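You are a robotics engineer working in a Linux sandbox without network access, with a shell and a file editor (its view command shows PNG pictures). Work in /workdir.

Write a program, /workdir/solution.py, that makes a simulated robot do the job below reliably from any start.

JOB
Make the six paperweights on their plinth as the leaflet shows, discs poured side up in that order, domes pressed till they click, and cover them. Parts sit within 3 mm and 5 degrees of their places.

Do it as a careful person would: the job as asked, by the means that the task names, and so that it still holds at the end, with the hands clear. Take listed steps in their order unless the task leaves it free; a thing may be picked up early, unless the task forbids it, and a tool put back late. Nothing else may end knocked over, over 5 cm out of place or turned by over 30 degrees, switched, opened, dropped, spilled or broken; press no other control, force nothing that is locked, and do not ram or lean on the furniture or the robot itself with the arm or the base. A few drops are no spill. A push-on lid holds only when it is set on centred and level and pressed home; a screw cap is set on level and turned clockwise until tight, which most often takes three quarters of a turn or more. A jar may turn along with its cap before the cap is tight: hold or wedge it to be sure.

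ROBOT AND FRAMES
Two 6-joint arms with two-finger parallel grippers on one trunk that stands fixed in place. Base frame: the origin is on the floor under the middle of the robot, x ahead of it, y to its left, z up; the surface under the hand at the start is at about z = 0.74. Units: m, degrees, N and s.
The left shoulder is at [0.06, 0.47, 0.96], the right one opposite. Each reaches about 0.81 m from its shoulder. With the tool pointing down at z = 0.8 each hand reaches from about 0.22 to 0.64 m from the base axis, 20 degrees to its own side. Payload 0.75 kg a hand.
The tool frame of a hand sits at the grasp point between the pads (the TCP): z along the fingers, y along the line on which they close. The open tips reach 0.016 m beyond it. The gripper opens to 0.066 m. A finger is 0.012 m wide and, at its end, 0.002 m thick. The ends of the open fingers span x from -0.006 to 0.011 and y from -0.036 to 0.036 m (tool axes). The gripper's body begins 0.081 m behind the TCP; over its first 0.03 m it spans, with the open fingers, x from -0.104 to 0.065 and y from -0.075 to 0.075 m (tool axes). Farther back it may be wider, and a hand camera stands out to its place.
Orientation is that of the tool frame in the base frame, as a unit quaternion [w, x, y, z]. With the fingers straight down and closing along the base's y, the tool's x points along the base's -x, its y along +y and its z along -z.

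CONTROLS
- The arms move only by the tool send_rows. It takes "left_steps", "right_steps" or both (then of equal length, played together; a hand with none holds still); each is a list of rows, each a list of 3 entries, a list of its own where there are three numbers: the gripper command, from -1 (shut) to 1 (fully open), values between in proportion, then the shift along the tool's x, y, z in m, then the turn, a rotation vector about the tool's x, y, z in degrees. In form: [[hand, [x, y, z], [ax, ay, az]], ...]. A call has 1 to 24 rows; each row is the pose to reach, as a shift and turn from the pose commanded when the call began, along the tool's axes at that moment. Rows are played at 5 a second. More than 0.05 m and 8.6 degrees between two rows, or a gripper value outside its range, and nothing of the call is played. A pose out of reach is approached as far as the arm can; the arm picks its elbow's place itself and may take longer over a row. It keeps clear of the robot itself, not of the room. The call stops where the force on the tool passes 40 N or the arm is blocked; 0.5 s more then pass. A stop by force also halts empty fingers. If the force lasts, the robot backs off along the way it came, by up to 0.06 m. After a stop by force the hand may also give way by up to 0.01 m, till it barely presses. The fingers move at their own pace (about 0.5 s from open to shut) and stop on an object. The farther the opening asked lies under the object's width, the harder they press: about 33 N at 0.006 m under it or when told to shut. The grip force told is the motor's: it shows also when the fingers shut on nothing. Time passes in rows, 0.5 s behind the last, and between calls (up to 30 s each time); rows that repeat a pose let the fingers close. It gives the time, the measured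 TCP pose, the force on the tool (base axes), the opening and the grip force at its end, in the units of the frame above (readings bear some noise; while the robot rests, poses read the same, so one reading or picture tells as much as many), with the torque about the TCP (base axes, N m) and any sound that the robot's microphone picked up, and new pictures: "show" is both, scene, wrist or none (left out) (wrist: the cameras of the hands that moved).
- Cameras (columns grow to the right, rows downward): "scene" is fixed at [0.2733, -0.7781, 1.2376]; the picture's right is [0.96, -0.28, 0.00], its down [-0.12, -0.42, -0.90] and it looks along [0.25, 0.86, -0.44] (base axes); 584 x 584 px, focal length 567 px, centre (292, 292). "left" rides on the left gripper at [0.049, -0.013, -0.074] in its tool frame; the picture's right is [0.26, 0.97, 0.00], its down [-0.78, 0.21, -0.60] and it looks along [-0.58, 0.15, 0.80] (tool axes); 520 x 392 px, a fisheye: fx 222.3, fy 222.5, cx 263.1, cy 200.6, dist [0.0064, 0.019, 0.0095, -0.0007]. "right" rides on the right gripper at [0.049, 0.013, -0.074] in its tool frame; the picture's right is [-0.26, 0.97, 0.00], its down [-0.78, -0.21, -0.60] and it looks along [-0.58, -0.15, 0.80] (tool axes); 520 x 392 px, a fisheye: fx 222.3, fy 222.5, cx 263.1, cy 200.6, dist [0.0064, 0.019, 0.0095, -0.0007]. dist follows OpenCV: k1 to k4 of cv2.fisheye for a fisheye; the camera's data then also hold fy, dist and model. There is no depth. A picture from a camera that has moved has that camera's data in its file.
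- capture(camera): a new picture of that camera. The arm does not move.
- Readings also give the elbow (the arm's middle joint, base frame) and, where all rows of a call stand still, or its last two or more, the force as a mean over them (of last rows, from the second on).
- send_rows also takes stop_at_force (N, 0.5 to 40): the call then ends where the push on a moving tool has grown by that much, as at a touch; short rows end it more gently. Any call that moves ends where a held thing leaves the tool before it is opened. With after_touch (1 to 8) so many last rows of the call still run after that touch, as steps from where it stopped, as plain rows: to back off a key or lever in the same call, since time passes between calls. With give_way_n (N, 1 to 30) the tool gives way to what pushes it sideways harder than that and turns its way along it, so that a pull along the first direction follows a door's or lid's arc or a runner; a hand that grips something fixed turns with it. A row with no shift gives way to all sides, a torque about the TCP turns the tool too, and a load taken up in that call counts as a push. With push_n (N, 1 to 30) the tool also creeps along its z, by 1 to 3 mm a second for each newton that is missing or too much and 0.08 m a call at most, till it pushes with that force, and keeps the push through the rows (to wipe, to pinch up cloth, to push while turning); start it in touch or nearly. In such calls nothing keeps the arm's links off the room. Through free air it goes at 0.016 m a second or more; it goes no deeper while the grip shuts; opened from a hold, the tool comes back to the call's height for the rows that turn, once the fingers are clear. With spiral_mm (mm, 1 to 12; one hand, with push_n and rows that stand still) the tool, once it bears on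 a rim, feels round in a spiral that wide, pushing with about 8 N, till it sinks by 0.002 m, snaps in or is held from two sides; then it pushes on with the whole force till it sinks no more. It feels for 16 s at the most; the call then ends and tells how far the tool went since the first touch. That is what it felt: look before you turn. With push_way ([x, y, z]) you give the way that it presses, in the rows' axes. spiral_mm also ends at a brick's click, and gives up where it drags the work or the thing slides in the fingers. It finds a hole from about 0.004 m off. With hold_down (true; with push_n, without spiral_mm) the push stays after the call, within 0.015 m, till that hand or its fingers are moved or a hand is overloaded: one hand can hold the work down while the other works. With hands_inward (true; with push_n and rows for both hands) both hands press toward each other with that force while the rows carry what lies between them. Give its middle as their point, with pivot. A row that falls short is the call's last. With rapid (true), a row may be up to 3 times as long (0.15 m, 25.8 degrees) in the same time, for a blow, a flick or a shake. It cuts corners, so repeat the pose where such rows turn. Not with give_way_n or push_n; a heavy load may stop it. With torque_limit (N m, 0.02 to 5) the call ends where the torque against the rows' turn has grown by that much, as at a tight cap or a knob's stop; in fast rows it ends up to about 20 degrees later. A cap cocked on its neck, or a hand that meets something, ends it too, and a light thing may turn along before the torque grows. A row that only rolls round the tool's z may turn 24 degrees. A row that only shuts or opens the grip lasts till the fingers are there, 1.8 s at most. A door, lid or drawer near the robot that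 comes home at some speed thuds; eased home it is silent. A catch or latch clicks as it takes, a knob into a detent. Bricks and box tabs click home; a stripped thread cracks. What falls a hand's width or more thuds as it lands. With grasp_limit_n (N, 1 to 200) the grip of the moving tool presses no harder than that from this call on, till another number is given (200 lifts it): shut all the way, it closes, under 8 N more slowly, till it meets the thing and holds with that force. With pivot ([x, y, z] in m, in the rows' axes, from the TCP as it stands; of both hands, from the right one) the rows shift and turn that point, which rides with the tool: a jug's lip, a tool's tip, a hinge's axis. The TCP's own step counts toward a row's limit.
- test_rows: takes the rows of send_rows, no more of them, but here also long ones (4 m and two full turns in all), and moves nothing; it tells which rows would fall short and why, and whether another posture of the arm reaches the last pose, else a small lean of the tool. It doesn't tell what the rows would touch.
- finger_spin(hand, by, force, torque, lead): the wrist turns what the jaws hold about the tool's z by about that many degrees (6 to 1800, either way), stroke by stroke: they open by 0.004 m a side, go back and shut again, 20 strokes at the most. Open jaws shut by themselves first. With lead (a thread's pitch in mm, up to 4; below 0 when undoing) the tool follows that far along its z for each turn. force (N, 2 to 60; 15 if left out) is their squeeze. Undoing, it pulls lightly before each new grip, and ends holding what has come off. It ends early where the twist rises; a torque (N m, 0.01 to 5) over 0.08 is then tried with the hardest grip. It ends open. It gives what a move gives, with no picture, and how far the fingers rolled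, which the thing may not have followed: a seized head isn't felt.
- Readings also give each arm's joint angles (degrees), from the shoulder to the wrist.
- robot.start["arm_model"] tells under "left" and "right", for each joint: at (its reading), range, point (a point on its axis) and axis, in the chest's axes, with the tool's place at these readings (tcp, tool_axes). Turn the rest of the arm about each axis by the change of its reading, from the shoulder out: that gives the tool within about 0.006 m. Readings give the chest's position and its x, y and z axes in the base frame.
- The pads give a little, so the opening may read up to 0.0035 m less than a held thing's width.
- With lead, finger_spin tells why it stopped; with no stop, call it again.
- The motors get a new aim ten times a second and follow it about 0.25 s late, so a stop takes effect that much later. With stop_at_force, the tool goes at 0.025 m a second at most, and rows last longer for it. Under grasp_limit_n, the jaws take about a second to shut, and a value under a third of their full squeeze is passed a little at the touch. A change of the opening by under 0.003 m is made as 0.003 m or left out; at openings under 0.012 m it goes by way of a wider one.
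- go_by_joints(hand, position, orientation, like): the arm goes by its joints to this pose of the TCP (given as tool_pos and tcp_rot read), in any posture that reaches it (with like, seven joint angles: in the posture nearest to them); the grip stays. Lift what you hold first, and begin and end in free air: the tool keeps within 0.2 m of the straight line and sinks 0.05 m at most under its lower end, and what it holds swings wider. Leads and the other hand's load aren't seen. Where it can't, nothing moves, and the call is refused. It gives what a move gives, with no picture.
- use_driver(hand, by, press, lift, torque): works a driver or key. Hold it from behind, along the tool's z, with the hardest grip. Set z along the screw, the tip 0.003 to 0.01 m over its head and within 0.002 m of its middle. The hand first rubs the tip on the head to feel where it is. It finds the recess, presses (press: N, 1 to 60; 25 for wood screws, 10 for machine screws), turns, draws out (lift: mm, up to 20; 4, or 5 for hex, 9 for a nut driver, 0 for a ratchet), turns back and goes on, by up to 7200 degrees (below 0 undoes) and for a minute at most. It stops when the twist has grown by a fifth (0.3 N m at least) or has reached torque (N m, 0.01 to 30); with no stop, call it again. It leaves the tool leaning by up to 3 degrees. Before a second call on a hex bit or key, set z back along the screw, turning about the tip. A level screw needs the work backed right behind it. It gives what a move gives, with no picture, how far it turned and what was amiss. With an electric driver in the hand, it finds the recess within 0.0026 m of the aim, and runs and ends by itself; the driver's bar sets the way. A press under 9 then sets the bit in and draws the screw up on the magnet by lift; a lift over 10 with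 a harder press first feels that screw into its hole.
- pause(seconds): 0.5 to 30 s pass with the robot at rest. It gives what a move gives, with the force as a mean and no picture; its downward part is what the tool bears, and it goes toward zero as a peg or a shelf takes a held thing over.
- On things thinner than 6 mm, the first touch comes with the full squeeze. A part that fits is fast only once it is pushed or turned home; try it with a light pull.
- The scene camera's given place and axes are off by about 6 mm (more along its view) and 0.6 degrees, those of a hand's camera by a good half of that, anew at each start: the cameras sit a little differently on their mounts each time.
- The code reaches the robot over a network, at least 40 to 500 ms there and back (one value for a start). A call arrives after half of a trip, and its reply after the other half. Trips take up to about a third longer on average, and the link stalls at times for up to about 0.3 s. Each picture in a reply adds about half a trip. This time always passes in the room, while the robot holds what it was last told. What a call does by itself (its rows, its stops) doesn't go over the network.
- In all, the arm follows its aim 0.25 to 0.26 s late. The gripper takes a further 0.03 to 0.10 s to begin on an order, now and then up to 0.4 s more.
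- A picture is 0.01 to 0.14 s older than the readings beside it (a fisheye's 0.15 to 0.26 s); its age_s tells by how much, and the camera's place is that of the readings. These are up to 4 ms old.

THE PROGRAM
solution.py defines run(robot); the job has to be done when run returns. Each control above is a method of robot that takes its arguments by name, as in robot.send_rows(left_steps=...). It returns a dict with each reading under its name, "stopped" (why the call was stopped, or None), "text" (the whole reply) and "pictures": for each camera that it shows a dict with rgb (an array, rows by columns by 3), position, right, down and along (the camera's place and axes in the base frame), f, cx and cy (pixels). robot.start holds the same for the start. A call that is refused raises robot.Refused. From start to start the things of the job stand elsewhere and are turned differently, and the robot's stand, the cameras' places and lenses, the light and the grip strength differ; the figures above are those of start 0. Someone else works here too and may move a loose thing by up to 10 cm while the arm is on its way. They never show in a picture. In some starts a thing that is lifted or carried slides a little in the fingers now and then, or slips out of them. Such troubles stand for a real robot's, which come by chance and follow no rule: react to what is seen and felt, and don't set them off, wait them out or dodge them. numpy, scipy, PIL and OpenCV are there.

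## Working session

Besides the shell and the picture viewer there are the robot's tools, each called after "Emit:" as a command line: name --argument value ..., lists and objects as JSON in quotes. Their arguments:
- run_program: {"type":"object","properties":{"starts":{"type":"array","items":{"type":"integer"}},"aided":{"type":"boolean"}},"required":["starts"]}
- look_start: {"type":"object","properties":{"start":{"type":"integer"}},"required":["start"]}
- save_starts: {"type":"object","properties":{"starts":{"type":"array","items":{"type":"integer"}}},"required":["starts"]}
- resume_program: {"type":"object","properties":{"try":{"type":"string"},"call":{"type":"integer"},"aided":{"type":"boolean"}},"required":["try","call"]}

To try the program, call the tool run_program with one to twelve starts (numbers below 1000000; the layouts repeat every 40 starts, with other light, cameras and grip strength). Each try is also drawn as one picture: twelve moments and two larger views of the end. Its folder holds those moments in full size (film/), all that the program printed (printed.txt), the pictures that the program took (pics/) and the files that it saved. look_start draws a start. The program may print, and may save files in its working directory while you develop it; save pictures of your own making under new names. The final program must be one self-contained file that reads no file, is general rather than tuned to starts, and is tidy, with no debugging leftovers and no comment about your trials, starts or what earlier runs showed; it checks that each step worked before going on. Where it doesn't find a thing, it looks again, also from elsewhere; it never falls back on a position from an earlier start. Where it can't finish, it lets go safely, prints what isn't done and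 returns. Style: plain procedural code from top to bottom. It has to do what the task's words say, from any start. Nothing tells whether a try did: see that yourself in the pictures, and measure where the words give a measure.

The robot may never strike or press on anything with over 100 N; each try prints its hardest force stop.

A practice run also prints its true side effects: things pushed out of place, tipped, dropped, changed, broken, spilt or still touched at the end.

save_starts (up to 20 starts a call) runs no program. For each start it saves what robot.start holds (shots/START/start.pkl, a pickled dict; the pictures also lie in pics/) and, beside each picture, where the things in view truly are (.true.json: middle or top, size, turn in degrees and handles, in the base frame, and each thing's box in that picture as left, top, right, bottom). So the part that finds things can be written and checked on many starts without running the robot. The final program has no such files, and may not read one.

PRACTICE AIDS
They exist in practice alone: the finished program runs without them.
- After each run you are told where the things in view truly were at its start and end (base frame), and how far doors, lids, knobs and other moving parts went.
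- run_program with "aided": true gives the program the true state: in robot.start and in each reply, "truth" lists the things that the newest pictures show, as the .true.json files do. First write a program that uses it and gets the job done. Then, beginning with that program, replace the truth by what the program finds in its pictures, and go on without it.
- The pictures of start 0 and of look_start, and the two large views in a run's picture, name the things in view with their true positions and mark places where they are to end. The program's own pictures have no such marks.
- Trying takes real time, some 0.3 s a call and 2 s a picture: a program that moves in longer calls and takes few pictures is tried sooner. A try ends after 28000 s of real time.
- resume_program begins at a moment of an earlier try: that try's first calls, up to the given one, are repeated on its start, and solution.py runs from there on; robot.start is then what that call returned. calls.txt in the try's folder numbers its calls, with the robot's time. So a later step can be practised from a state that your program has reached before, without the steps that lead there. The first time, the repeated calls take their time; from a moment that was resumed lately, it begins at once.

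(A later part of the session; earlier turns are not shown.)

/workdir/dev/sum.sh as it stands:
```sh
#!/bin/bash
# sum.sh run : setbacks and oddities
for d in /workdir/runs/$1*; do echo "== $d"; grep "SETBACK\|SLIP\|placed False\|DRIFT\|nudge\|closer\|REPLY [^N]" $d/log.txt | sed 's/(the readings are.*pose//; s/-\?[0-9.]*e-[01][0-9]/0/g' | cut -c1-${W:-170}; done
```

Emit:
run_program --starts '[168,172,173,174,175,176,177,178,179,200,201,202]'

```text
start 168: the program ran to its end; ended at 504 s after 174 calls; force stops 0; side effects: none; picture: runs/063_start168/film.png
truly, at the start (base frame, m): slate plinth middle [0.52, -0.047, 0.752], turned -87.0 degrees; metal setting middle [0.503, 0.224, 0.758], turned -90.0 degrees; teal poured disc middle [0.49, -0.357, 0.759], turned -90.0 degrees; metal setting middle [0.503, 0.152, 0.758], turned -90.0 degrees; orange poured disc middle [0.548, -0.357, 0.759], turned -90.0 degrees; metal setting middle [0.575, 0.224, 0.758], turned -90.0 degrees; purple poured disc middle [0.49, -0.233, 0.759], turned -90.0 degrees; metal setting middle [0.575, 0.152, 0.758], turned -90.0 degrees; yellow poured disc middle [0.548, -0.295, 0.759], turned -90.0 degrees; metal setting middle [0.647, 0.224, 0.758], turned -90.0 degrees; blue poured disc middle [0.548, -0.233, 0.759], turned -90.0 degrees; metal setting middle [0.697, 0.133, 0.755], turned 133.0 degrees; pink poured disc middle [0.49, -0.295, 0.759], turned -90.0 degrees; clear cover middle [0.673, -0.295, 0.784], turned -90.0 degrees; glass dome middle [0.503, 0.368, 0.76], turned -90.0 degrees; glass dome middle [0.503, 0.296, 0.76], turned -90.0 degrees
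truly, at the end (base frame, m): slate plinth middle [0.287, -0.007, 0.752], turned -94.0 degrees; metal setting middle [0.249, -0.07, 0.77], turned -132.0 degrees; teal poured disc middle [0.49, -0.357, 0.759], turned -90.0 degrees; metal setting middle [0.254, -0.004, 0.77], turned -122.0 degrees; orange poured disc middle [0.548, -0.357, 0.759], turned -90.0 degrees; metal setting middle [0.257, 0.061, 0.77], turned -129.0 degrees; purple poured disc middle [0.49, -0.233, 0.759], turned -90.0 degrees; metal setting middle [0.315, -0.074, 0.77], turned -123.0 degrees; yellow poured disc middle [0.548, -0.295, 0.759], turned -90.0 degrees; metal setting middle [0.321, -0.01, 0.77], turned -130.0 degrees; pink poured disc middle [0.49, -0.295, 0.759], turned -90.0 degrees; clear cover middle [0.673, -0.295, 0.784], turned -90.0 degrees; glass dome middle [0.503, 0.368, 0.76], turned -90.0 degrees; glass dome middle [0.503, 0.296, 0.76], turned -90.0 degrees; glass dome middle [0.585, 0.399, 0.76], turned 176.0 degrees; glass dome middle [0.575, 0.296, 0.76], turned -90.0 degrees
Stopped: no loose setting was found. Not done: teal setting, pink disc, blue disc, yellow disc, purple disc, orange disc, teal disc, pink dome, blue dome, yellow dome, purple dome, orange dome, teal dome, cover.

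start 172: the program ran to its end; ended at 916 s after 419 calls; force stops 0; side effects: none; picture: runs/063_start172/film.png
truly, at the start (base frame, m): slate plinth middle [0.485, 0.099, 0.752], turned 177.0 degrees; metal setting middle [0.472, 0.318, 0.758], turned -164.0 degrees; teal poured disc middle [0.505, -0.279, 0.759], turned -85.0 degrees; metal setting middle [0.503, 0.252, 0.758], turned -90.0 degrees; orange poured disc middle [0.563, -0.274, 0.759], turned -85.0 degrees; metal setting middle [0.575, 0.324, 0.758], turned -90.0 degrees; purple poured disc middle [0.494, -0.155, 0.759], turned -85.0 degrees; metal setting middle [0.575, 0.252, 0.758], turned -90.0 degrees; yellow poured disc middle [0.557, -0.212, 0.759], turned -85.0 degrees; metal setting middle [0.647, 0.324, 0.758], turned -90.0 degrees; blue poured disc middle [0.552, -0.15, 0.759], turned -85.0 degrees; metal setting middle [0.671, 0.209, 0.756], turned 108.0 degrees; pink poured disc middle [0.5, -0.217, 0.759], turned -85.0 degrees; clear cover middle [0.666, -0.267, 0.784], turned 90.0 degrees; glass dome middle [0.503, 0.468, 0.76], turned -90.0 degrees; glass dome middle [0.503, 0.396, 0.76], turned -90.0 degrees
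truly, at the end (base frame, m): slate plinth middle [0.342, -0.007, 0.752], turned -171.0 degrees; metal setting middle [0.273, 0.015, 0.77], turned 151.0 degrees; teal poured disc middle [0.414, -0.029, 0.775], turned -55.0 degrees; metal setting middle [0.337, 0.025, 0.77], turned -124.0 degrees; orange poured disc middle [0.348, -0.041, 0.775], turned -50.0 degrees; metal setting middle [0.401, 0.036, 0.77], turned -125.0 degrees; purple poured disc middle [0.283, -0.051, 0.775], turned -60.0 degrees; metal setting middle [0.283, -0.051, 0.77], turned -136.0 degrees; yellow poured disc middle [0.402, 0.036, 0.775], turned -55.0 degrees; metal setting middle [0.349, -0.04, 0.77], turned -137.0 degrees; blue poured disc middle [0.337, 0.025, 0.775], turned -62.0 degrees; metal setting middle [0.413, -0.029, 0.77], turned 102.0 degrees; clear cover middle [0.343, -0.006, 0.791], turned -171.0 degrees; glass dome middle [0.273, 0.015, 0.784], turned -154.0 degrees; glass dome middle [0.337, 0.025, 0.784], turned -137.0 degrees; glass dome middle [0.283, -0.051, 0.784], turned -156.0 degrees

start 173: the program ran to its end; ended at 899 s after 403 calls; force stops 0; side effects: none; picture: runs/063_start173/film.png
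truly, at the start (base frame, m): slate plinth middle [0.569, 0.007, 0.752], turned -79.0 degrees; metal setting middle [0.553, 0.274, 0.758], turned -90.0 degrees; teal poured disc middle [0.54, -0.307, 0.759], turned -90.0 degrees; metal setting middle [0.553, 0.202, 0.758], turned -90.0 degrees; orange poured disc middle [0.598, -0.307, 0.759], turned -90.0 degrees; metal setting middle [0.625, 0.274, 0.758], turned -90.0 degrees; purple poured disc middle [0.54, -0.183, 0.759], turned -90.0 degrees; metal setting middle [0.628, 0.188, 0.758], turned -61.0 degrees; yellow poured disc middle [0.598, -0.245, 0.759], turned -90.0 degrees; metal setting middle [0.697, 0.274, 0.758], turned -90.0 degrees; blue poured disc middle [0.598, -0.183, 0.759], turned -90.0 degrees; metal setting middle [0.697, 0.202, 0.758], turned -90.0 degrees; pink poured disc middle [0.54, -0.245, 0.759], turned -90.0 degrees; clear cover middle [0.723, -0.245, 0.784], turned -90.0 degrees; glass dome middle [0.529, 0.399, 0.76], turned 10.0 degrees; glass dome middle [0.537, 0.332, 0.76], turned 178.0 degrees
truly, at the end (base frame, m): slate plinth middle [0.347, 0.007, 0.752], turned -55.0 degrees; metal setting middle [0.358, -0.067, 0.77], turned -130.0 degrees; teal poured disc middle [0.337, 0.08, 0.775], turned -46.0 degrees; metal setting middle [0.321, -0.012, 0.77], turned -123.0 degrees; orange poured disc middle [0.375, 0.026, 0.775], turned -49.0 degrees; metal setting middle [0.284, 0.042, 0.77], turned -137.0 degrees; purple poured disc middle [0.415, -0.028, 0.775], turned -69.0 degrees; metal setting middle [0.414, -0.028, 0.77], turned -91.0 degrees; yellow poured disc middle [0.285, 0.043, 0.775], turned -52.0 degrees; metal setting middle [0.375, 0.026, 0.77], turned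 -130.0 degrees; metal setting middle [0.336, 0.081, 0.77], turned -123.0 degrees; pink poured disc middle [0.358, -0.067, 0.775], turned -62.0 degrees; clear cover middle [0.348, 0.007, 0.791], turned -55.0 degrees; glass dome middle [0.358, -0.067, 0.784], turned -41.0 degrees; glass dome middle [0.321, -0.012, 0.784], turned 133.0 degrees; glass dome middle [0.414, -0.028, 0.784], turned 126.0 degrees

start 174: the program ran to its end; ended at 867 s after 423 calls; force stops 0; side effects: none; picture: runs/063_start174/film.png
truly, at the start (base frame, m): slate plinth middle [0.452, 0.066, 0.752], turned -34.0 degrees; metal setting middle [0.453, 0.324, 0.758], turned -90.0 degrees; teal poured disc middle [0.435, -0.252, 0.759], turned -90.0 degrees; metal setting middle [0.453, 0.252, 0.758], turned -90.0 degrees; orange poured disc middle [0.493, -0.251, 0.759], turned -90.0 degrees; metal setting middle [0.525, 0.324, 0.758], turned -90.0 degrees; purple poured disc middle [0.434, -0.128, 0.759], turned -90.0 degrees; metal setting middle [0.525, 0.252, 0.758], turned -90.0 degrees; yellow poured disc middle [0.492, -0.189, 0.759], turned -90.0 degrees; metal setting middle [0.597, 0.324, 0.758], turned -90.0 degrees; blue poured disc middle [0.492, -0.127, 0.759], turned -90.0 degrees; metal setting middle [0.6, 0.229, 0.758], turned 97.0 degrees; pink poured disc middle [0.434, -0.19, 0.759], turned -90.0 degrees; clear cover middle [0.617, -0.189, 0.784], turned -90.0 degrees; glass dome middle [0.453, 0.468, 0.76], turned -90.0 degrees; glass dome middle [0.41, 0.396, 0.759], turned 111.0 degrees
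truly, at the end (base frame, m): slate plinth middle [0.345, 0.006, 0.752], turned -37.0 degrees; metal setting middle [0.378, -0.061, 0.77], turned -130.0 degrees; teal poured disc middle [0.313, 0.072, 0.775], turned -41.0 degrees; metal setting middle [0.326, -0.02, 0.77], turned -122.0 degrees; orange poured disc middle [0.367, 0.031, 0.775], turned -43.0 degrees; metal setting middle [0.366, 0.031, 0.77], turned -127.0 degrees; purple poured disc middle [0.419, -0.009, 0.775], turned -64.0 degrees; metal setting middle [0.273, 0.018, 0.77], turned -130.0 degrees; yellow poured disc middle [0.273, 0.018, 0.775], turned -43.0 degrees; metal setting middle [0.313, 0.072, 0.77], turned -93.0 degrees; blue poured disc middle [0.327, -0.02, 0.775], turned -59.0 degrees; metal setting middle [0.418, -0.009, 0.77], turned 66.0 degrees; pink poured disc middle [0.378, -0.062, 0.775], turned -66.0 degrees; clear cover middle [0.346, 0.006, 0.791], turned -37.0 degrees; glass dome middle [0.326, -0.02, 0.784], turned -152.0 degrees; glass dome middle [0.378, -0.061, 0.784], turned 49.0 degrees

start 175: the program ran to its end; ended at 1112 s after 462 calls; force stops 0; side effects: none; picture: runs/063_start175/film.png
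truly, at the start (base frame, m): slate plinth middle [0.576, 0.02, 0.752], turned 58.0 degrees; metal setting middle [0.514, 0.258, 0.758], turned -3.0 degrees; teal poured disc middle [0.49, -0.307, 0.759], turned -90.0 degrees; metal setting middle [0.503, 0.202, 0.758], turned -90.0 degrees; orange poured disc middle [0.548, -0.307, 0.759], turned -90.0 degrees; metal setting middle [0.575, 0.274, 0.758], turned -90.0 degrees; purple poured disc middle [0.49, -0.183, 0.759], turned -90.0 degrees; metal setting middle [0.575, 0.202, 0.758], turned -90.0 degrees; yellow poured disc middle [0.548, -0.245, 0.759], turned -90.0 degrees; metal setting middle [0.647, 0.274, 0.758], turned -90.0 degrees; blue poured disc middle [0.548, -0.183, 0.759], turned -90.0 degrees; metal setting middle [0.647, 0.202, 0.758], turned -90.0 degrees; pink poured disc middle [0.49, -0.245, 0.759], turned -90.0 degrees; clear cover middle [0.673, -0.245, 0.784], turned -90.0 degrees; glass dome middle [0.458, 0.427, 0.758], turned -36.0 degrees; glass dome middle [0.508, 0.322, 0.76], turned 11.0 degrees
truly, at the end (base frame, m): slate plinth middle [0.332, 0.013, 0.752], turned 59.0 degrees; metal setting middle [0.268, -0.027, 0.77], turned -11.0 degrees; teal poured disc middle [0.395, 0.052, 0.775], turned -67.0 degrees; metal setting middle [0.305, 0.03, 0.77], turned -122.0 degrees; orange poured disc middle [0.361, -0.005, 0.775], turned -50.0 degrees; metal setting middle [0.339, 0.086, 0.77], turned -123.0 degrees; purple poured disc middle [0.327, -0.062, 0.775], turned -62.0 degrees; metal setting middle [0.327, -0.062, 0.77], turned -130.0 degrees; yellow poured disc middle [0.34, 0.085, 0.775], turned -52.0 degrees; metal setting middle [0.361, -0.005, 0.77], turned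 -128.0 degrees; blue poured disc middle [0.305, 0.03, 0.775], turned -59.0 degrees; metal setting middle [0.395, 0.051, 0.77], turned -115.0 degrees; pink poured disc middle [0.269, -0.026, 0.775], turned -49.0 degrees; clear cover middle [0.333, 0.014, 0.791], turned -121.0 degrees; glass dome middle [0.268, -0.027, 0.784], turned -108.0 degrees; glass dome middle [0.305, 0.03, 0.784], turned -36.0 degrees

start 176: the program ran to its end; ended at 848 s after 397 calls; force stops 0; side effects: none; picture: runs/063_start176/film.png
truly, at the start (base frame, m): slate plinth middle [0.557, 0.021, 0.752], turned -122.0 degrees; metal setting middle [0.492, 0.275, 0.758], turned 125.0 degrees; teal poured disc middle [0.49, -0.307, 0.759], turned -90.0 degrees; metal setting middle [0.503, 0.202, 0.758], turned -90.0 degrees; orange poured disc middle [0.548, -0.307, 0.759], turned -90.0 degrees; metal setting middle [0.575, 0.274, 0.758], turned -90.0 degrees; purple poured disc middle [0.49, -0.183, 0.759], turned -90.0 degrees; metal setting middle [0.575, 0.202, 0.758], turned -90.0 degrees; yellow poured disc middle [0.548, -0.245, 0.759], turned -90.0 degrees; metal setting middle [0.647, 0.274, 0.758], turned -90.0 degrees; blue poured disc middle [0.548, -0.183, 0.759], turned -90.0 degrees; metal setting middle [0.647, 0.202, 0.758], turned -90.0 degrees; pink poured disc middle [0.49, -0.245, 0.759], turned -90.0 degrees; clear cover middle [0.673, -0.245, 0.784], turned -90.0 degrees; glass dome middle [0.458, 0.427, 0.758], turned -114.0 degrees; glass dome middle [0.47, 0.351, 0.76], turned -144.0 degrees
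truly, at the end (base frame, m): slate plinth middle [0.331, 0.006, 0.752], turned -122.0 degrees; metal setting middle [0.269, -0.034, 0.77], turned 73.0 degrees; teal poured disc middle [0.394, 0.043, 0.775], turned -53.0 degrees; metal setting middle [0.304, 0.022, 0.77], turned -121.0 degrees; orange poured disc middle [0.36, -0.013, 0.775], turned -55.0 degrees; metal setting middle [0.339, 0.078, 0.77], turned -126.0 degrees; purple poured disc middle [0.326, -0.067, 0.775], turned -71.0 degrees; metal setting middle [0.326, -0.067, 0.77], turned -132.0 degrees; yellow poured disc middle [0.338, 0.078, 0.775], turned -53.0 degrees; metal setting middle [0.36, -0.013, 0.77], turned -128.0 degrees; blue poured disc middle [0.304, 0.022, 0.775], turned -24.0 degrees; metal setting middle [0.394, 0.043, 0.77], turned -117.0 degrees; pink poured disc middle [0.269, -0.034, 0.775], turned -53.0 degrees; clear cover middle [0.331, 0.007, 0.791], turned -121.0 degrees; glass dome middle [0.269, -0.034, 0.784], turned 167.0 degrees; glass dome middle [0.304, 0.022, 0.784], turned 170.0 degrees

start 177: the program ran to its end; ended at 809 s after 384 calls; force stops 0; side effects: none; picture: runs/063_start177/film.png
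truly, at the start (base frame, m): slate plinth middle [0.528, 0.017, 0.752], turned -50.0 degrees; metal setting middle [0.453, 0.274, 0.758], turned -90.0 degrees; teal poured disc middle [0.44, -0.307, 0.759], turned -90.0 degrees; metal setting middle [0.453, 0.202, 0.758], turned -90.0 degrees; orange poured disc middle [0.498, -0.307, 0.759], turned -90.0 degrees; metal setting middle [0.525, 0.274, 0.758], turned -90.0 degrees; purple poured disc middle [0.44, -0.183, 0.759], turned -90.0 degrees; metal setting middle [0.525, 0.202, 0.758], turned -90.0 degrees; yellow poured disc middle [0.498, -0.245, 0.759], turned -90.0 degrees; metal setting middle [0.597, 0.274, 0.758], turned -90.0 degrees; blue poured disc middle [0.498, -0.183, 0.759], turned -90.0 degrees; metal setting middle [0.597, 0.202, 0.758], turned -90.0 degrees; pink poured disc middle [0.44, -0.245, 0.759], turned -90.0 degrees; clear cover middle [0.623, -0.245, 0.784], turned -90.0 degrees; glass dome middle [0.45, 0.435, 0.76], turned 26.0 degrees; glass dome middle [0.453, 0.346, 0.76], turned -90.0 degrees
truly, at the end (base frame, m): slate plinth middle [0.341, 0.004, 0.752], turned -38.0 degrees; metal setting middle [0.372, -0.064, 0.77], turned -123.0 degrees; teal poured disc middle [0.31, 0.069, 0.775], turned -51.0 degrees; metal setting middle [0.321, -0.023, 0.77], turned -116.0 degrees; orange poured disc middle [0.363, 0.028, 0.775], turned -52.0 degrees; metal setting middle [0.27, 0.018, 0.77], turned -131.0 degrees; purple poured disc middle [0.413, -0.013, 0.775], turned -84.0 degrees; metal setting middle [0.414, -0.013, 0.77], turned -116.0 degrees; yellow poured disc middle [0.27, 0.019, 0.775], turned -48.0 degrees; metal setting middle [0.362, 0.029, 0.77], turned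 -125.0 degrees; blue poured disc middle [0.32, -0.023, 0.775], turned -62.0 degrees; metal setting middle [0.31, 0.07, 0.77], turned -123.0 degrees; pink poured disc middle [0.373, -0.064, 0.775], turned -66.0 degrees; clear cover middle [0.341, 0.005, 0.791], turned -38.0 degrees; glass dome middle [0.372, -0.064, 0.784], turned -30.0 degrees; glass dome middle [0.321, -0.023, 0.784], turned -136.0 degrees

start 178: the program ran to its end; ended at 993 s after 374 calls; force stops 0; side effects: none; picture: runs/063_start178/film.png
truly, at the start (base frame, m): slate plinth middle [0.553, -0.035, 0.752], turned -80.0 degrees; metal setting middle [0.503, 0.224, 0.758], turned -90.0 degrees; teal poured disc middle [0.492, -0.352, 0.759], turned -90.0 degrees; metal setting middle [0.477, 0.158, 0.758], turned -84.0 degrees; orange poured disc middle [0.55, -0.352, 0.759], turned -90.0 degrees; metal setting middle [0.575, 0.224, 0.758], turned -90.0 degrees; purple poured disc middle [0.492, -0.228, 0.759], turned -90.0 degrees; metal setting middle [0.575, 0.152, 0.758], turned -90.0 degrees; yellow poured disc middle [0.55, -0.29, 0.759], turned -90.0 degrees; metal setting middle [0.634, 0.226, 0.758], turned 95.0 degrees; blue poured disc middle [0.55, -0.228, 0.759], turned -90.0 degrees; metal setting middle [0.661, 0.161, 0.758], turned -117.0 degrees; pink poured disc middle [0.492, -0.29, 0.759], turned -90.0 degrees; clear cover middle [0.675, -0.29, 0.784], turned -90.0 degrees; glass dome middle [0.469, 0.384, 0.76], turned 35.0 degrees; glass dome middle [0.503, 0.296, 0.76], turned -90.0 degrees
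truly, at the end (base frame, m): slate plinth middle [0.302, 0.003, 0.752], turned -86.0 degrees; metal setting middle [0.275, -0.066, 0.77], turned -127.0 degrees; teal poured disc middle [0.331, 0.07, 0.775], turned -41.0 degrees; metal setting middle [0.268, -0.001, 0.77], turned -110.0 degrees; orange poured disc middle [0.336, 0.004, 0.775], turned -37.0 degrees; metal setting middle [0.264, 0.066, 0.77], turned -129.0 degrees; purple poured disc middle [0.341, -0.063, 0.775], turned -3.0 degrees; metal setting middle [0.341, -0.062, 0.77], turned -120.0 degrees; yellow poured disc middle [0.265, 0.066, 0.775], turned -42.0 degrees; metal setting middle [0.335, 0.004, 0.77], turned 68.0 degrees; blue poured disc middle [0.267, 0.0, 0.775], turned -47.0 degrees; metal setting middle [0.331, 0.07, 0.77], turned -145.0 degrees; pink poured disc middle [0.275, -0.067, 0.775], turned -51.0 degrees; clear cover middle [0.302, 0.003, 0.791], turned -85.0 degrees; glass dome middle [0.275, -0.066, 0.784], turned -17.0 degrees; glass dome middle [0.268, -0.001, 0.784], turned -131.0 degrees

start 179: the program ran to its end; ended at 1033 s after 418 calls; force stops 0; side effects: none; picture: runs/063_start179/film.png
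truly, at the start (base frame, m): slate plinth middle [0.566, 0.071, 0.752], turned -101.0 degrees; metal setting middle [0.503, 0.324, 0.758], turned -90.0 degrees; teal poured disc middle [0.487, -0.26, 0.759], turned -94.0 degrees; metal setting middle [0.457, 0.245, 0.756], turned 156.0 degrees; orange poured disc middle [0.544, -0.265, 0.759], turned -94.0 degrees; metal setting middle [0.575, 0.324, 0.758], turned -90.0 degrees; purple poured disc middle [0.496, -0.137, 0.759], turned -94.0 degrees; metal setting middle [0.575, 0.252, 0.758], turned -90.0 degrees; yellow poured disc middle [0.549, -0.203, 0.759], turned -94.0 degrees; metal setting middle [0.647, 0.324, 0.758], turned -90.0 degrees; blue poured disc middle [0.554, -0.141, 0.759], turned -94.0 degrees; metal setting middle [0.647, 0.252, 0.758], turned -90.0 degrees; pink poured disc middle [0.491, -0.199, 0.759], turned -94.0 degrees; clear cover middle [0.674, -0.212, 0.784], turned -94.0 degrees; glass dome middle [0.503, 0.468, 0.76], turned -90.0 degrees; glass dome middle [0.476, 0.389, 0.76], turned -69.0 degrees
truly, at the end (base frame, m): slate plinth middle [0.312, 0.013, 0.752], turned -94.0 degrees; metal setting middle [0.275, -0.052, 0.77], turned -145.0 degrees; teal poured disc middle [0.349, 0.075, 0.775], turned -58.0 degrees; metal setting middle [0.34, -0.056, 0.77], turned 94.0 degrees; orange poured disc middle [0.346, 0.009, 0.775], turned -60.0 degrees; metal setting middle [0.283, 0.08, 0.77], turned -135.0 degrees; purple poured disc middle [0.34, -0.056, 0.775], turned -78.0 degrees; metal setting middle [0.279, 0.014, 0.77], turned -131.0 degrees; yellow poured disc middle [0.284, 0.08, 0.775], turned -54.0 degrees; metal setting middle [0.346, 0.009, 0.77], turned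 -136.0 degrees; blue poured disc middle [0.279, 0.014, 0.775], turned -15.0 degrees; metal setting middle [0.35, 0.075, 0.77], turned -118.0 degrees; pink poured disc middle [0.274, -0.053, 0.775], turned -65.0 degrees; clear cover middle [0.312, 0.012, 0.791], turned -94.0 degrees; glass dome middle [0.279, 0.014, 0.784], turned -153.0 degrees; glass dome middle [0.275, -0.052, 0.784], turned -125.0 degrees

start 200: the program ran to its end; ended at 899 s after 372 calls; force stops 0; side effects: none; picture: runs/063_start200/film.png
truly, at the start (base frame, m): slate plinth middle [0.523, 0.032, 0.752], turned 6.0 degrees; metal setting middle [0.453, 0.274, 0.758], turned -90.0 degrees; teal poured disc middle [0.443, -0.295, 0.759], turned -88.0 degrees; metal setting middle [0.418, 0.2, 0.758], turned -96.0 degrees; orange poured disc middle [0.501, -0.293, 0.759], turned -88.0 degrees; metal setting middle [0.525, 0.274, 0.758], turned -90.0 degrees; purple poured disc middle [0.439, -0.171, 0.759], turned -88.0 degrees; metal setting middle [0.525, 0.202, 0.758], turned -90.0 degrees; yellow poured disc middle [0.499, -0.231, 0.759], turned -88.0 degrees; metal setting middle [0.597, 0.274, 0.758], turned -90.0 degrees; blue poured disc middle [0.496, -0.169, 0.759], turned -88.0 degrees; metal setting middle [0.597, 0.202, 0.758], turned -90.0 degrees; pink poured disc middle [0.441, -0.233, 0.759], turned -88.0 degrees; clear cover middle [0.624, -0.227, 0.784], turned -88.0 degrees; glass dome middle [0.416, 0.413, 0.76], turned 28.0 degrees; glass dome middle [0.453, 0.346, 0.76], turned -90.0 degrees
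truly, at the end (base frame, m): slate plinth middle [0.352, 0.023, 0.752], turned 7.0 degrees; metal setting middle [0.283, 0.047, 0.77], turned -125.0 degrees; teal poured disc middle [0.421, -0.003, 0.775], turned -60.0 degrees; metal setting middle [0.348, 0.054, 0.77], turned -118.0 degrees; orange poured disc middle [0.357, -0.01, 0.775], turned -61.0 degrees; metal setting middle [0.291, -0.019, 0.77], turned -132.0 degrees; purple poured disc middle [0.291, -0.018, 0.775], turned -62.0 degrees; metal setting middle [0.415, 0.063, 0.77], turned -109.0 degrees; yellow poured disc middle [0.414, 0.062, 0.775], turned -60.0 degrees; metal setting middle [0.357, -0.01, 0.77], turned -136.0 degrees; blue poured disc middle [0.347, 0.054, 0.775], turned -62.0 degrees; metal setting middle [0.422, -0.003, 0.77], turned -118.0 degrees; pink poured disc middle [0.283, 0.047, 0.775], turned -51.0 degrees; clear cover middle [0.353, 0.022, 0.791], turned 7.0 degrees; glass dome middle [0.283, 0.047, 0.784], turned -26.0 degrees; glass dome middle [0.348, 0.054, 0.784], turned -129.0 degrees

start 201: the program ran to its end; ended at 1154 s after 438 calls; force stops 0; side effects: none; picture: runs/063_start201/film.png
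truly, at the start (base frame, m): slate plinth middle [0.546, -0.033, 0.752], turned -76.0 degrees; metal setting middle [0.503, 0.224, 0.758], turned -90.0 degrees; teal poured disc middle [0.49, -0.357, 0.759], turned -90.0 degrees; metal setting middle [0.503, 0.152, 0.758], turned -90.0 degrees; orange poured disc middle [0.548, -0.357, 0.759], turned -90.0 degrees; metal setting middle [0.575, 0.224, 0.758], turned -90.0 degrees; purple poured disc middle [0.49, -0.233, 0.759], turned -90.0 degrees; metal setting middle [0.575, 0.152, 0.758], turned -90.0 degrees; yellow poured disc middle [0.548, -0.295, 0.759], turned -90.0 degrees; metal setting middle [0.647, 0.224, 0.758], turned -90.0 degrees; blue poured disc middle [0.548, -0.233, 0.759], turned -90.0 degrees; metal setting middle [0.676, 0.156, 0.758], turned -114.0 degrees; pink poured disc middle [0.49, -0.295, 0.759], turned -90.0 degrees; clear cover middle [0.673, -0.295, 0.784], turned -90.0 degrees; glass dome middle [0.48, 0.386, 0.76], turned -172.0 degrees; glass dome middle [0.503, 0.296, 0.76], turned -90.0 degrees
truly, at the end (base frame, m): slate plinth middle [0.293, -0.002, 0.752], turned -88.0 degrees; metal setting middle [0.263, -0.07, 0.77], turned -128.0 degrees; teal poured disc middle [0.324, 0.063, 0.775], turned -41.0 degrees; metal setting middle [0.261, -0.005, 0.77], turned -124.0 degrees; orange poured disc middle [0.327, -0.002, 0.775], turned -42.0 degrees; metal setting middle [0.258, 0.061, 0.77], turned -125.0 degrees; purple poured disc middle [0.33, -0.069, 0.775], turned -62.0 degrees; metal setting middle [0.33, -0.068, 0.77], turned -122.0 degrees; yellow poured disc middle [0.259, 0.062, 0.775], turned -39.0 degrees; metal setting middle [0.327, -0.002, 0.77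], turned -128.0 degrees; blue poured disc middle [0.261, -0.005, 0.775], turned -49.0 degrees; metal setting middle [0.324, 0.064, 0.77], turned -141.0 degrees; pink poured disc middle [0.263, -0.071, 0.775], turned -47.0 degrees; clear cover middle [0.293, -0.002, 0.791], turned -88.0 degrees; glass dome middle [0.263, -0.07, 0.784], turned 132.0 degrees; glass dome middle [0.324, 0.064, 0.784], turned -111.0 degrees

start 202: the program ran to its end; ended at 1045 s after 422 calls; force stops 0; side effects: none; picture: runs/063_start202/film.png
truly, at the start (base frame, m): slate plinth middle [0.533, 0.017, 0.752], turned -162.0 degrees; metal setting middle [0.553, 0.274, 0.758], turned -90.0 degrees; teal poured disc middle [0.54, -0.307, 0.759], turned -90.0 degrees; metal setting middle [0.553, 0.202, 0.758], turned -90.0 degrees; orange poured disc middle [0.598, -0.307, 0.759], turned -90.0 degrees; metal setting middle [0.625, 0.274, 0.758], turned -90.0 degrees; purple poured disc middle [0.54, -0.183, 0.759], turned -90.0 degrees; metal setting middle [0.634, 0.192, 0.758], turned 149.0 degrees; yellow poured disc middle [0.598, -0.245, 0.759], turned -90.0 degrees; metal setting middle [0.697, 0.274, 0.758], turned -90.0 degrees; blue poured disc middle [0.598, -0.183, 0.759], turned -90.0 degrees; metal setting middle [0.725, 0.194, 0.758], turned 44.0 degrees; pink poured disc middle [0.54, -0.245, 0.759], turned -90.0 degrees; clear cover middle [0.723, -0.245, 0.784], turned -90.0 degrees; glass dome middle [0.521, 0.418, 0.76], turned -135.0 degrees; glass dome middle [0.508, 0.343, 0.758], turned 126.0 degrees
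truly, at the end (base frame, m): slate plinth middle [0.331, 0.005, 0.752], turned -158.0 degrees; metal setting middle [0.257, 0.01, 0.77], turned -130.0 degrees; teal poured disc middle [0.405, -0.002, 0.775], turned -75.0 degrees; metal setting middle [0.318, 0.034, 0.77], turned -124.0 degrees; orange poured disc middle [0.342, -0.025, 0.775], turned -51.0 degrees; metal setting middle [0.283, -0.051, 0.77], turned -125.0 degrees; purple poured disc middle [0.283, -0.052, 0.775], turned -12.0 degrees; metal setting middle [0.342, -0.026, 0.77], turned 115.0 degrees; yellow poured disc middle [0.379, 0.059, 0.775], turned -33.0 degrees; metal setting middle [0.379, 0.058, 0.77], turned -123.0 degrees; blue poured disc middle [0.317, 0.033, 0.775], turned -13.0 degrees; metal setting middle [0.404, -0.002, 0.77], turned 31.0 degrees; pink poured disc middle [0.256, 0.01, 0.775], turned -40.0 degrees; clear cover middle [0.331, 0.005, 0.791], turned 22.0 degrees; glass dome middle [0.257, 0.01, 0.784], turned 166.0 degrees; glass dome middle [0.318, 0.034, 0.784], turned 70.0 degrees
```

```bash
cd /workdir; W=140 bash dev/sum.sh 063_start1[7] | grep -v closer;  W=140 bash dev/sum.sh 063_start2 | grep -v closer; awk '/===== setting teal/{f=1} f' runs/063_start168/log.txt | grep -v "   miss" | cut -c1-250 | head -40
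```

```text
== /workdir/runs/063_start172
c39 v15 SETBACK the plinth is not where it was seen
c160 v64 SETBACK the setting needs another grip
== /workdir/runs/063_start173
c14 v3 REPLY stopped in row 4 (left hand): the held thing left the tool; the commanded pose is now the measured one (stopped in row 4 (left 
c93 v33 SETBACK the setting needs another grip
== /workdir/runs/063_start174
c99 v35 REPLY stopped in row 10 (left hand): the held thing left the tool; the commanded pose is now the measured one (stopped in row 10 (le
c99 v35 SLIP [504.9 158.1 835.1]
c269 v92 SETBACK the dome needs another grip
== /workdir/runs/063_start175
c335 v110 REPLY stopped in row 11 (left hand): the held thing left the tool; the commanded pose is now the measured one (stopped in row 11 (
c335 v110 SLIP [528.8 239.2 835.6]
c432 v138 SETBACK the cover does not line up
== /workdir/runs/063_start176
c45 v15 SETBACK the setting is not where it was seen
== /workdir/runs/063_start177
c213 v79 SETBACK the disc needs another grip
== /workdir/runs/063_start178
c21 v4 DRIFT [-0.39 2.23 -3.75 0.02 2.63 2.91]
c288 v96 REPLY stopped in row 7 (left hand): the held thing left the tool; the commanded pose is now the measured one (stopped in row 7 (lef
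c288 v96 SLIP [534.4 233.7 838.0]
== /workdir/runs/063_start179
c46 v16 SETBACK the setting is not where it was seen
c62 v24 SETBACK the setting is not where it was seen
c79 v32 SETBACK the setting is not where it was seen
== /workdir/runs/063_start200
== /workdir/runs/063_start201
c121 v42 SETBACK the setting needs another grip
c165 v56 SETBACK the setting needs another grip
c298 v100 SETBACK the dome is not where it was seen
== /workdir/runs/063_start202
c77 v27 SETBACK the setting is not where it was seen
c148 v58 SETBACK the setting needs another grip
c117 v41 ===== setting teal
c118 v42 survey setting ((dome [498.3 373.0 748.5] 0.466) (dome [645.1 372.4 742.6] 0.436) (dome [495.4 300.4 756.9] 0.555) (dome [569.8 300.2 746.0] 0.437) (dome [577.4 399.7 742.3] 0.357) (setting [682.1 140.0 742.8] 0.31) (setting [349.8 94.6 743.
c119 v43 survey setting ((dome [644.7 372.5 749.5] 0.486) (dome [573.5 304.7 745.1] 0.506) (dome [644.7 301.9 746.0] 0.458) (dome [583.8 404.5 737.6] 0.359) (setting [818.9 92.6 748.9] 0.309) (setting [781.2 54.1 745.4] 0.339) (setting [691.4 136.3 7
c120 v44 closer None [677.1 145.1 773.5] 0.538 40.0
c121 v45 closer setting [727.2 246.7 767.5] 0.525 42.7
c122 v46 hover setting  0.5 168 [7.35 -3.43 -0.84] [734.6 243.3 766.7] tilt 30.5 (-1.9 39.1) (0.00647 0.102 0.5 0.238)
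c123 v47 hover setting  0.594 167 [3.84 -0.13 0.36] [738.4 243.2 767.0] tilt 28.5 (-14.6 41.1) (0.00684 0.096 0.594 0.273)
c127 v47 shut [3.56 0.60 2.80] 0 plan [9.11 -0.18 13.4]
c129 v47 SETBACK the setting was not gripped
c129 v47 ===== setting teal
c130 v48 survey setting ((dome [643.9 375.4 751.8] 0.533) (setting [702.3 74.2 742.0] 0.472) (dome [641.7 303.4 756.3] 0.562) (setting [832.3 250.7 749.3] 0.349) (setting [844.4 178.5 747.5] 0.275) (setting [800.1 215.8 740.9] 0.342) (setting [814.4 
c131 v49 survey setting ((dome [498.2 373.0 748.8] 0.466) (dome [646.4 372.8 741.9] 0.443) (dome [496.1 300.6 754.6] 0.549) (dome [569.6 300.5 746.5] 0.45) (setting [574.8 397.3 745.2] 0.357) (dome [632.7 300.3 748.0] 0.357) (setting [679.6 82.5 748.
c132 v50 survey setting ((dome [643.7 371.7 750.7] 0.481) (dome [572.9 304.8 744.7] 0.49) (dome [642.4 300.2 753.7] 0.531) (dome [583.5 403.4 739.5] 0.361) (setting [790.5 56.3 745.8] 0.398) (setting [812.1 93.0 745.5] 0.345) (setting [799.3 221.4 74
c133 v51 survey setting ((dome [564.0 301.8 754.7] 0.493) (dome [493.1 304.0 760.6] 0.524) (dome [640.3 370.9 743.7] 0.437) (dome [494.1 373.5 758.6] 0.618) (dome [575.8 403.0 748.8] 0.426) (dome [639.9 298.1 740.8] 0.448) (setting [514.3 515.6 746.3
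c134 v52 closer setting [515.2 518.8 745.1] 0.24 0.365
c135 v53 survey setting ((dome [500.0 372.5 741.5] 0.456) (dome [497.6 299.3 743.6] 0.435) (dome [559.7 295.5 748.9] 0.413) (setting [340.0 113.6 754.4] 0.503) (dome [577.6 396.0 743.6] 0.363))
c136 v54 survey setting ((setting [307.9 -67.5 759.9] 0.443) (setting [452.0 -29.2 745.1] 0.262) (setting [380.9 2.14 751.6] 0.28))
c137 v55 closer setting [378.8 -1.00 757.1] 0.221 0.18
c138 v56 closer setting [456.5 -36.8 735.5] 0.229 0.212
c139 v57 survey setting ((setting [704.4 70.4 745.2] 0.406) (setting [694.9 -96.0 749.8] 0.294) (setting [782.4 73.6 749.8] 0.437) (setting [768.7 -66.2 751.1] 0.337) (setting [793.4 221.5 748.3] 0.298) (setting [743.9 92.0 748.2] 0.313))
c140 v58 closer setting [709.1 71.8 741.7] 0.5 0.654
c140 v58 SETBACK a setting is out of reach
c140 v58 ===== setting teal
c141 v59 survey setting ((setting [708.7 71.4 743.1] 0.532) (setting [802.5 61.4 748.3] 0.317) (setting [706.6 -96.7 744.6] 0.464) (setting [837.4 102.1 740.7] 0.284) (setting [851.8 32.6 747.8] 0.301) (setting [773.5 -71.3 748.8] 0.331) (setting [90
c142 v60 survey setting ((dome [498.7 372.8 749.0] 0.475) (dome [496.1 300.0 756.8] 0.568) (dome [646.9 372.6 742.1] 0.442) (dome [571.3 300.8 744.2] 0.451) (dome [575.9 398.0 744.5] 0.359) (setting [677.7 83.3 751.1] 0.392) (setting [349.9 99.5 747.
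c143 v61 survey setting ((dome [644.6 372.9 748.9] 0.496) (dome [573.2 304.5 746.2] 0.498) (dome [644.0 301.9 746.6] 0.455) (dome [583.1 403.1 741.4] 0.344) (setting [790.4 56.3 747.0] 0.373) (setting [811.8 95.4 748.0] 0.328) (setting [783.6 210.0 7
c144 v62 survey setting ((dome [563.8 301.5 754.8] 0.527) (dome [492.5 304.5 759.3] 0.571) (dome [639.1 370.8 745.1] 0.445) (dome [493.6 373.5 758.9] 0.618) (dome [584.6 403.4 737.9] 0.475) (dome [627.6 306.4 754.5] 0.416) (setting [514.0 516.6 744.0
c145 v63 closer setting [512.1 519.9 744.6] 0.25 0.0842
c146 v64 survey setting ((dome [499.1 372.6 742.8] 0.455) (dome [497.3 299.6 743.4] 0.427) (dome [568.1 297.6 743.3] 0.498) (setting [339.8 112.6 749.4] 0.434))
c147 v65 survey setting ((setting [308.0 -67.4 759.8] 0.45) (setting [314.2 -4.28 758.6] 0.519) (setting [452.8 -34.2 742.5] 0.255) (setting [382.2 -0.86 746.4] 0.277))
c148 v66 closer setting [383.6 -7.38 741.7] 0.234 0.0661
c149 v67 survey setting ((setting [704.9 70.5 744.7] 0.42) (setting [459.1 -27.4 742.4] 0.254) (setting [696.4 -103.5 748.0] 0.282) (setting [781.4 76.4 748.5] 0.384) (setting [771.0 -67.0 750.2] 0.324) (setting [791.3 220.5 749.0] 0.3) (setting [736
c150 v68 closer setting [709.3 71.7 741.7] 0.502 1.2
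c150 v68 SETBACK a setting is out of reach
c150 v68 ===== setting teal
c151 v69 survey setting ((setting [707.2 72.0 742.2] 0.492) (setting [703.6 -91.7 744.4] 0.491) (setting [836.1 95.5 743.9] 0.304) (setting [867.3 26.4 744.8] 0.256) (setting [882.8 15.8 743.2] 0.361) (setting [772.5 -70.6 747.8] 0.332) (setting [802
c152 v70 survey setting ((dome [498.0 373.4 748.3] 0.46) (dome [646.1 373.4 742.0] 0.443) (dome [495.5 300.0 756.6] 0.566) (dome [569.8 300.5 746.1] 0.434) (setting [575.8 394.4 748.2] 0.348) (setting [684.0 82.8 746.4] 0.408) (setting [350.0 97.1 74
c153 v71 survey setting ((dome [644.1 372.4 750.5] 0.481) (dome [570.9 300.1 759.6] 0.588) (dome [644.4 302.2 746.1] 0.443) (dome [583.4 404.2 739.3] 0.336) (setting [788.2 58.4 748.2] 0.379) (setting [810.6 97.5 750.1] 0.275) (setting [781.8 211.4 7
c154 v72 survey setting ((dome [564.5 301.8 754.4] 0.508) (dome [491.9 305.9 765.2] 0.599) (dome [637.3 371.5 747.2] 0.446) (dome [493.6 373.5 760.1] 0.629) (dome [576.3 403.2 748.5] 0.428) (dome [627.7 306.7 754.7] 0.395) (setting [514.4 516.9 746.4
c155 v73 survey setting ((dome [497.3 299.1 743.4] 0.43) (dome [499.2 371.5 743.0] 0.454) (setting [251.9 85.5 766.9] 0.343) (dome [568.7 297.6 743.2] 0.508) (setting [339.1 111.5 752.3] 0.512))
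```

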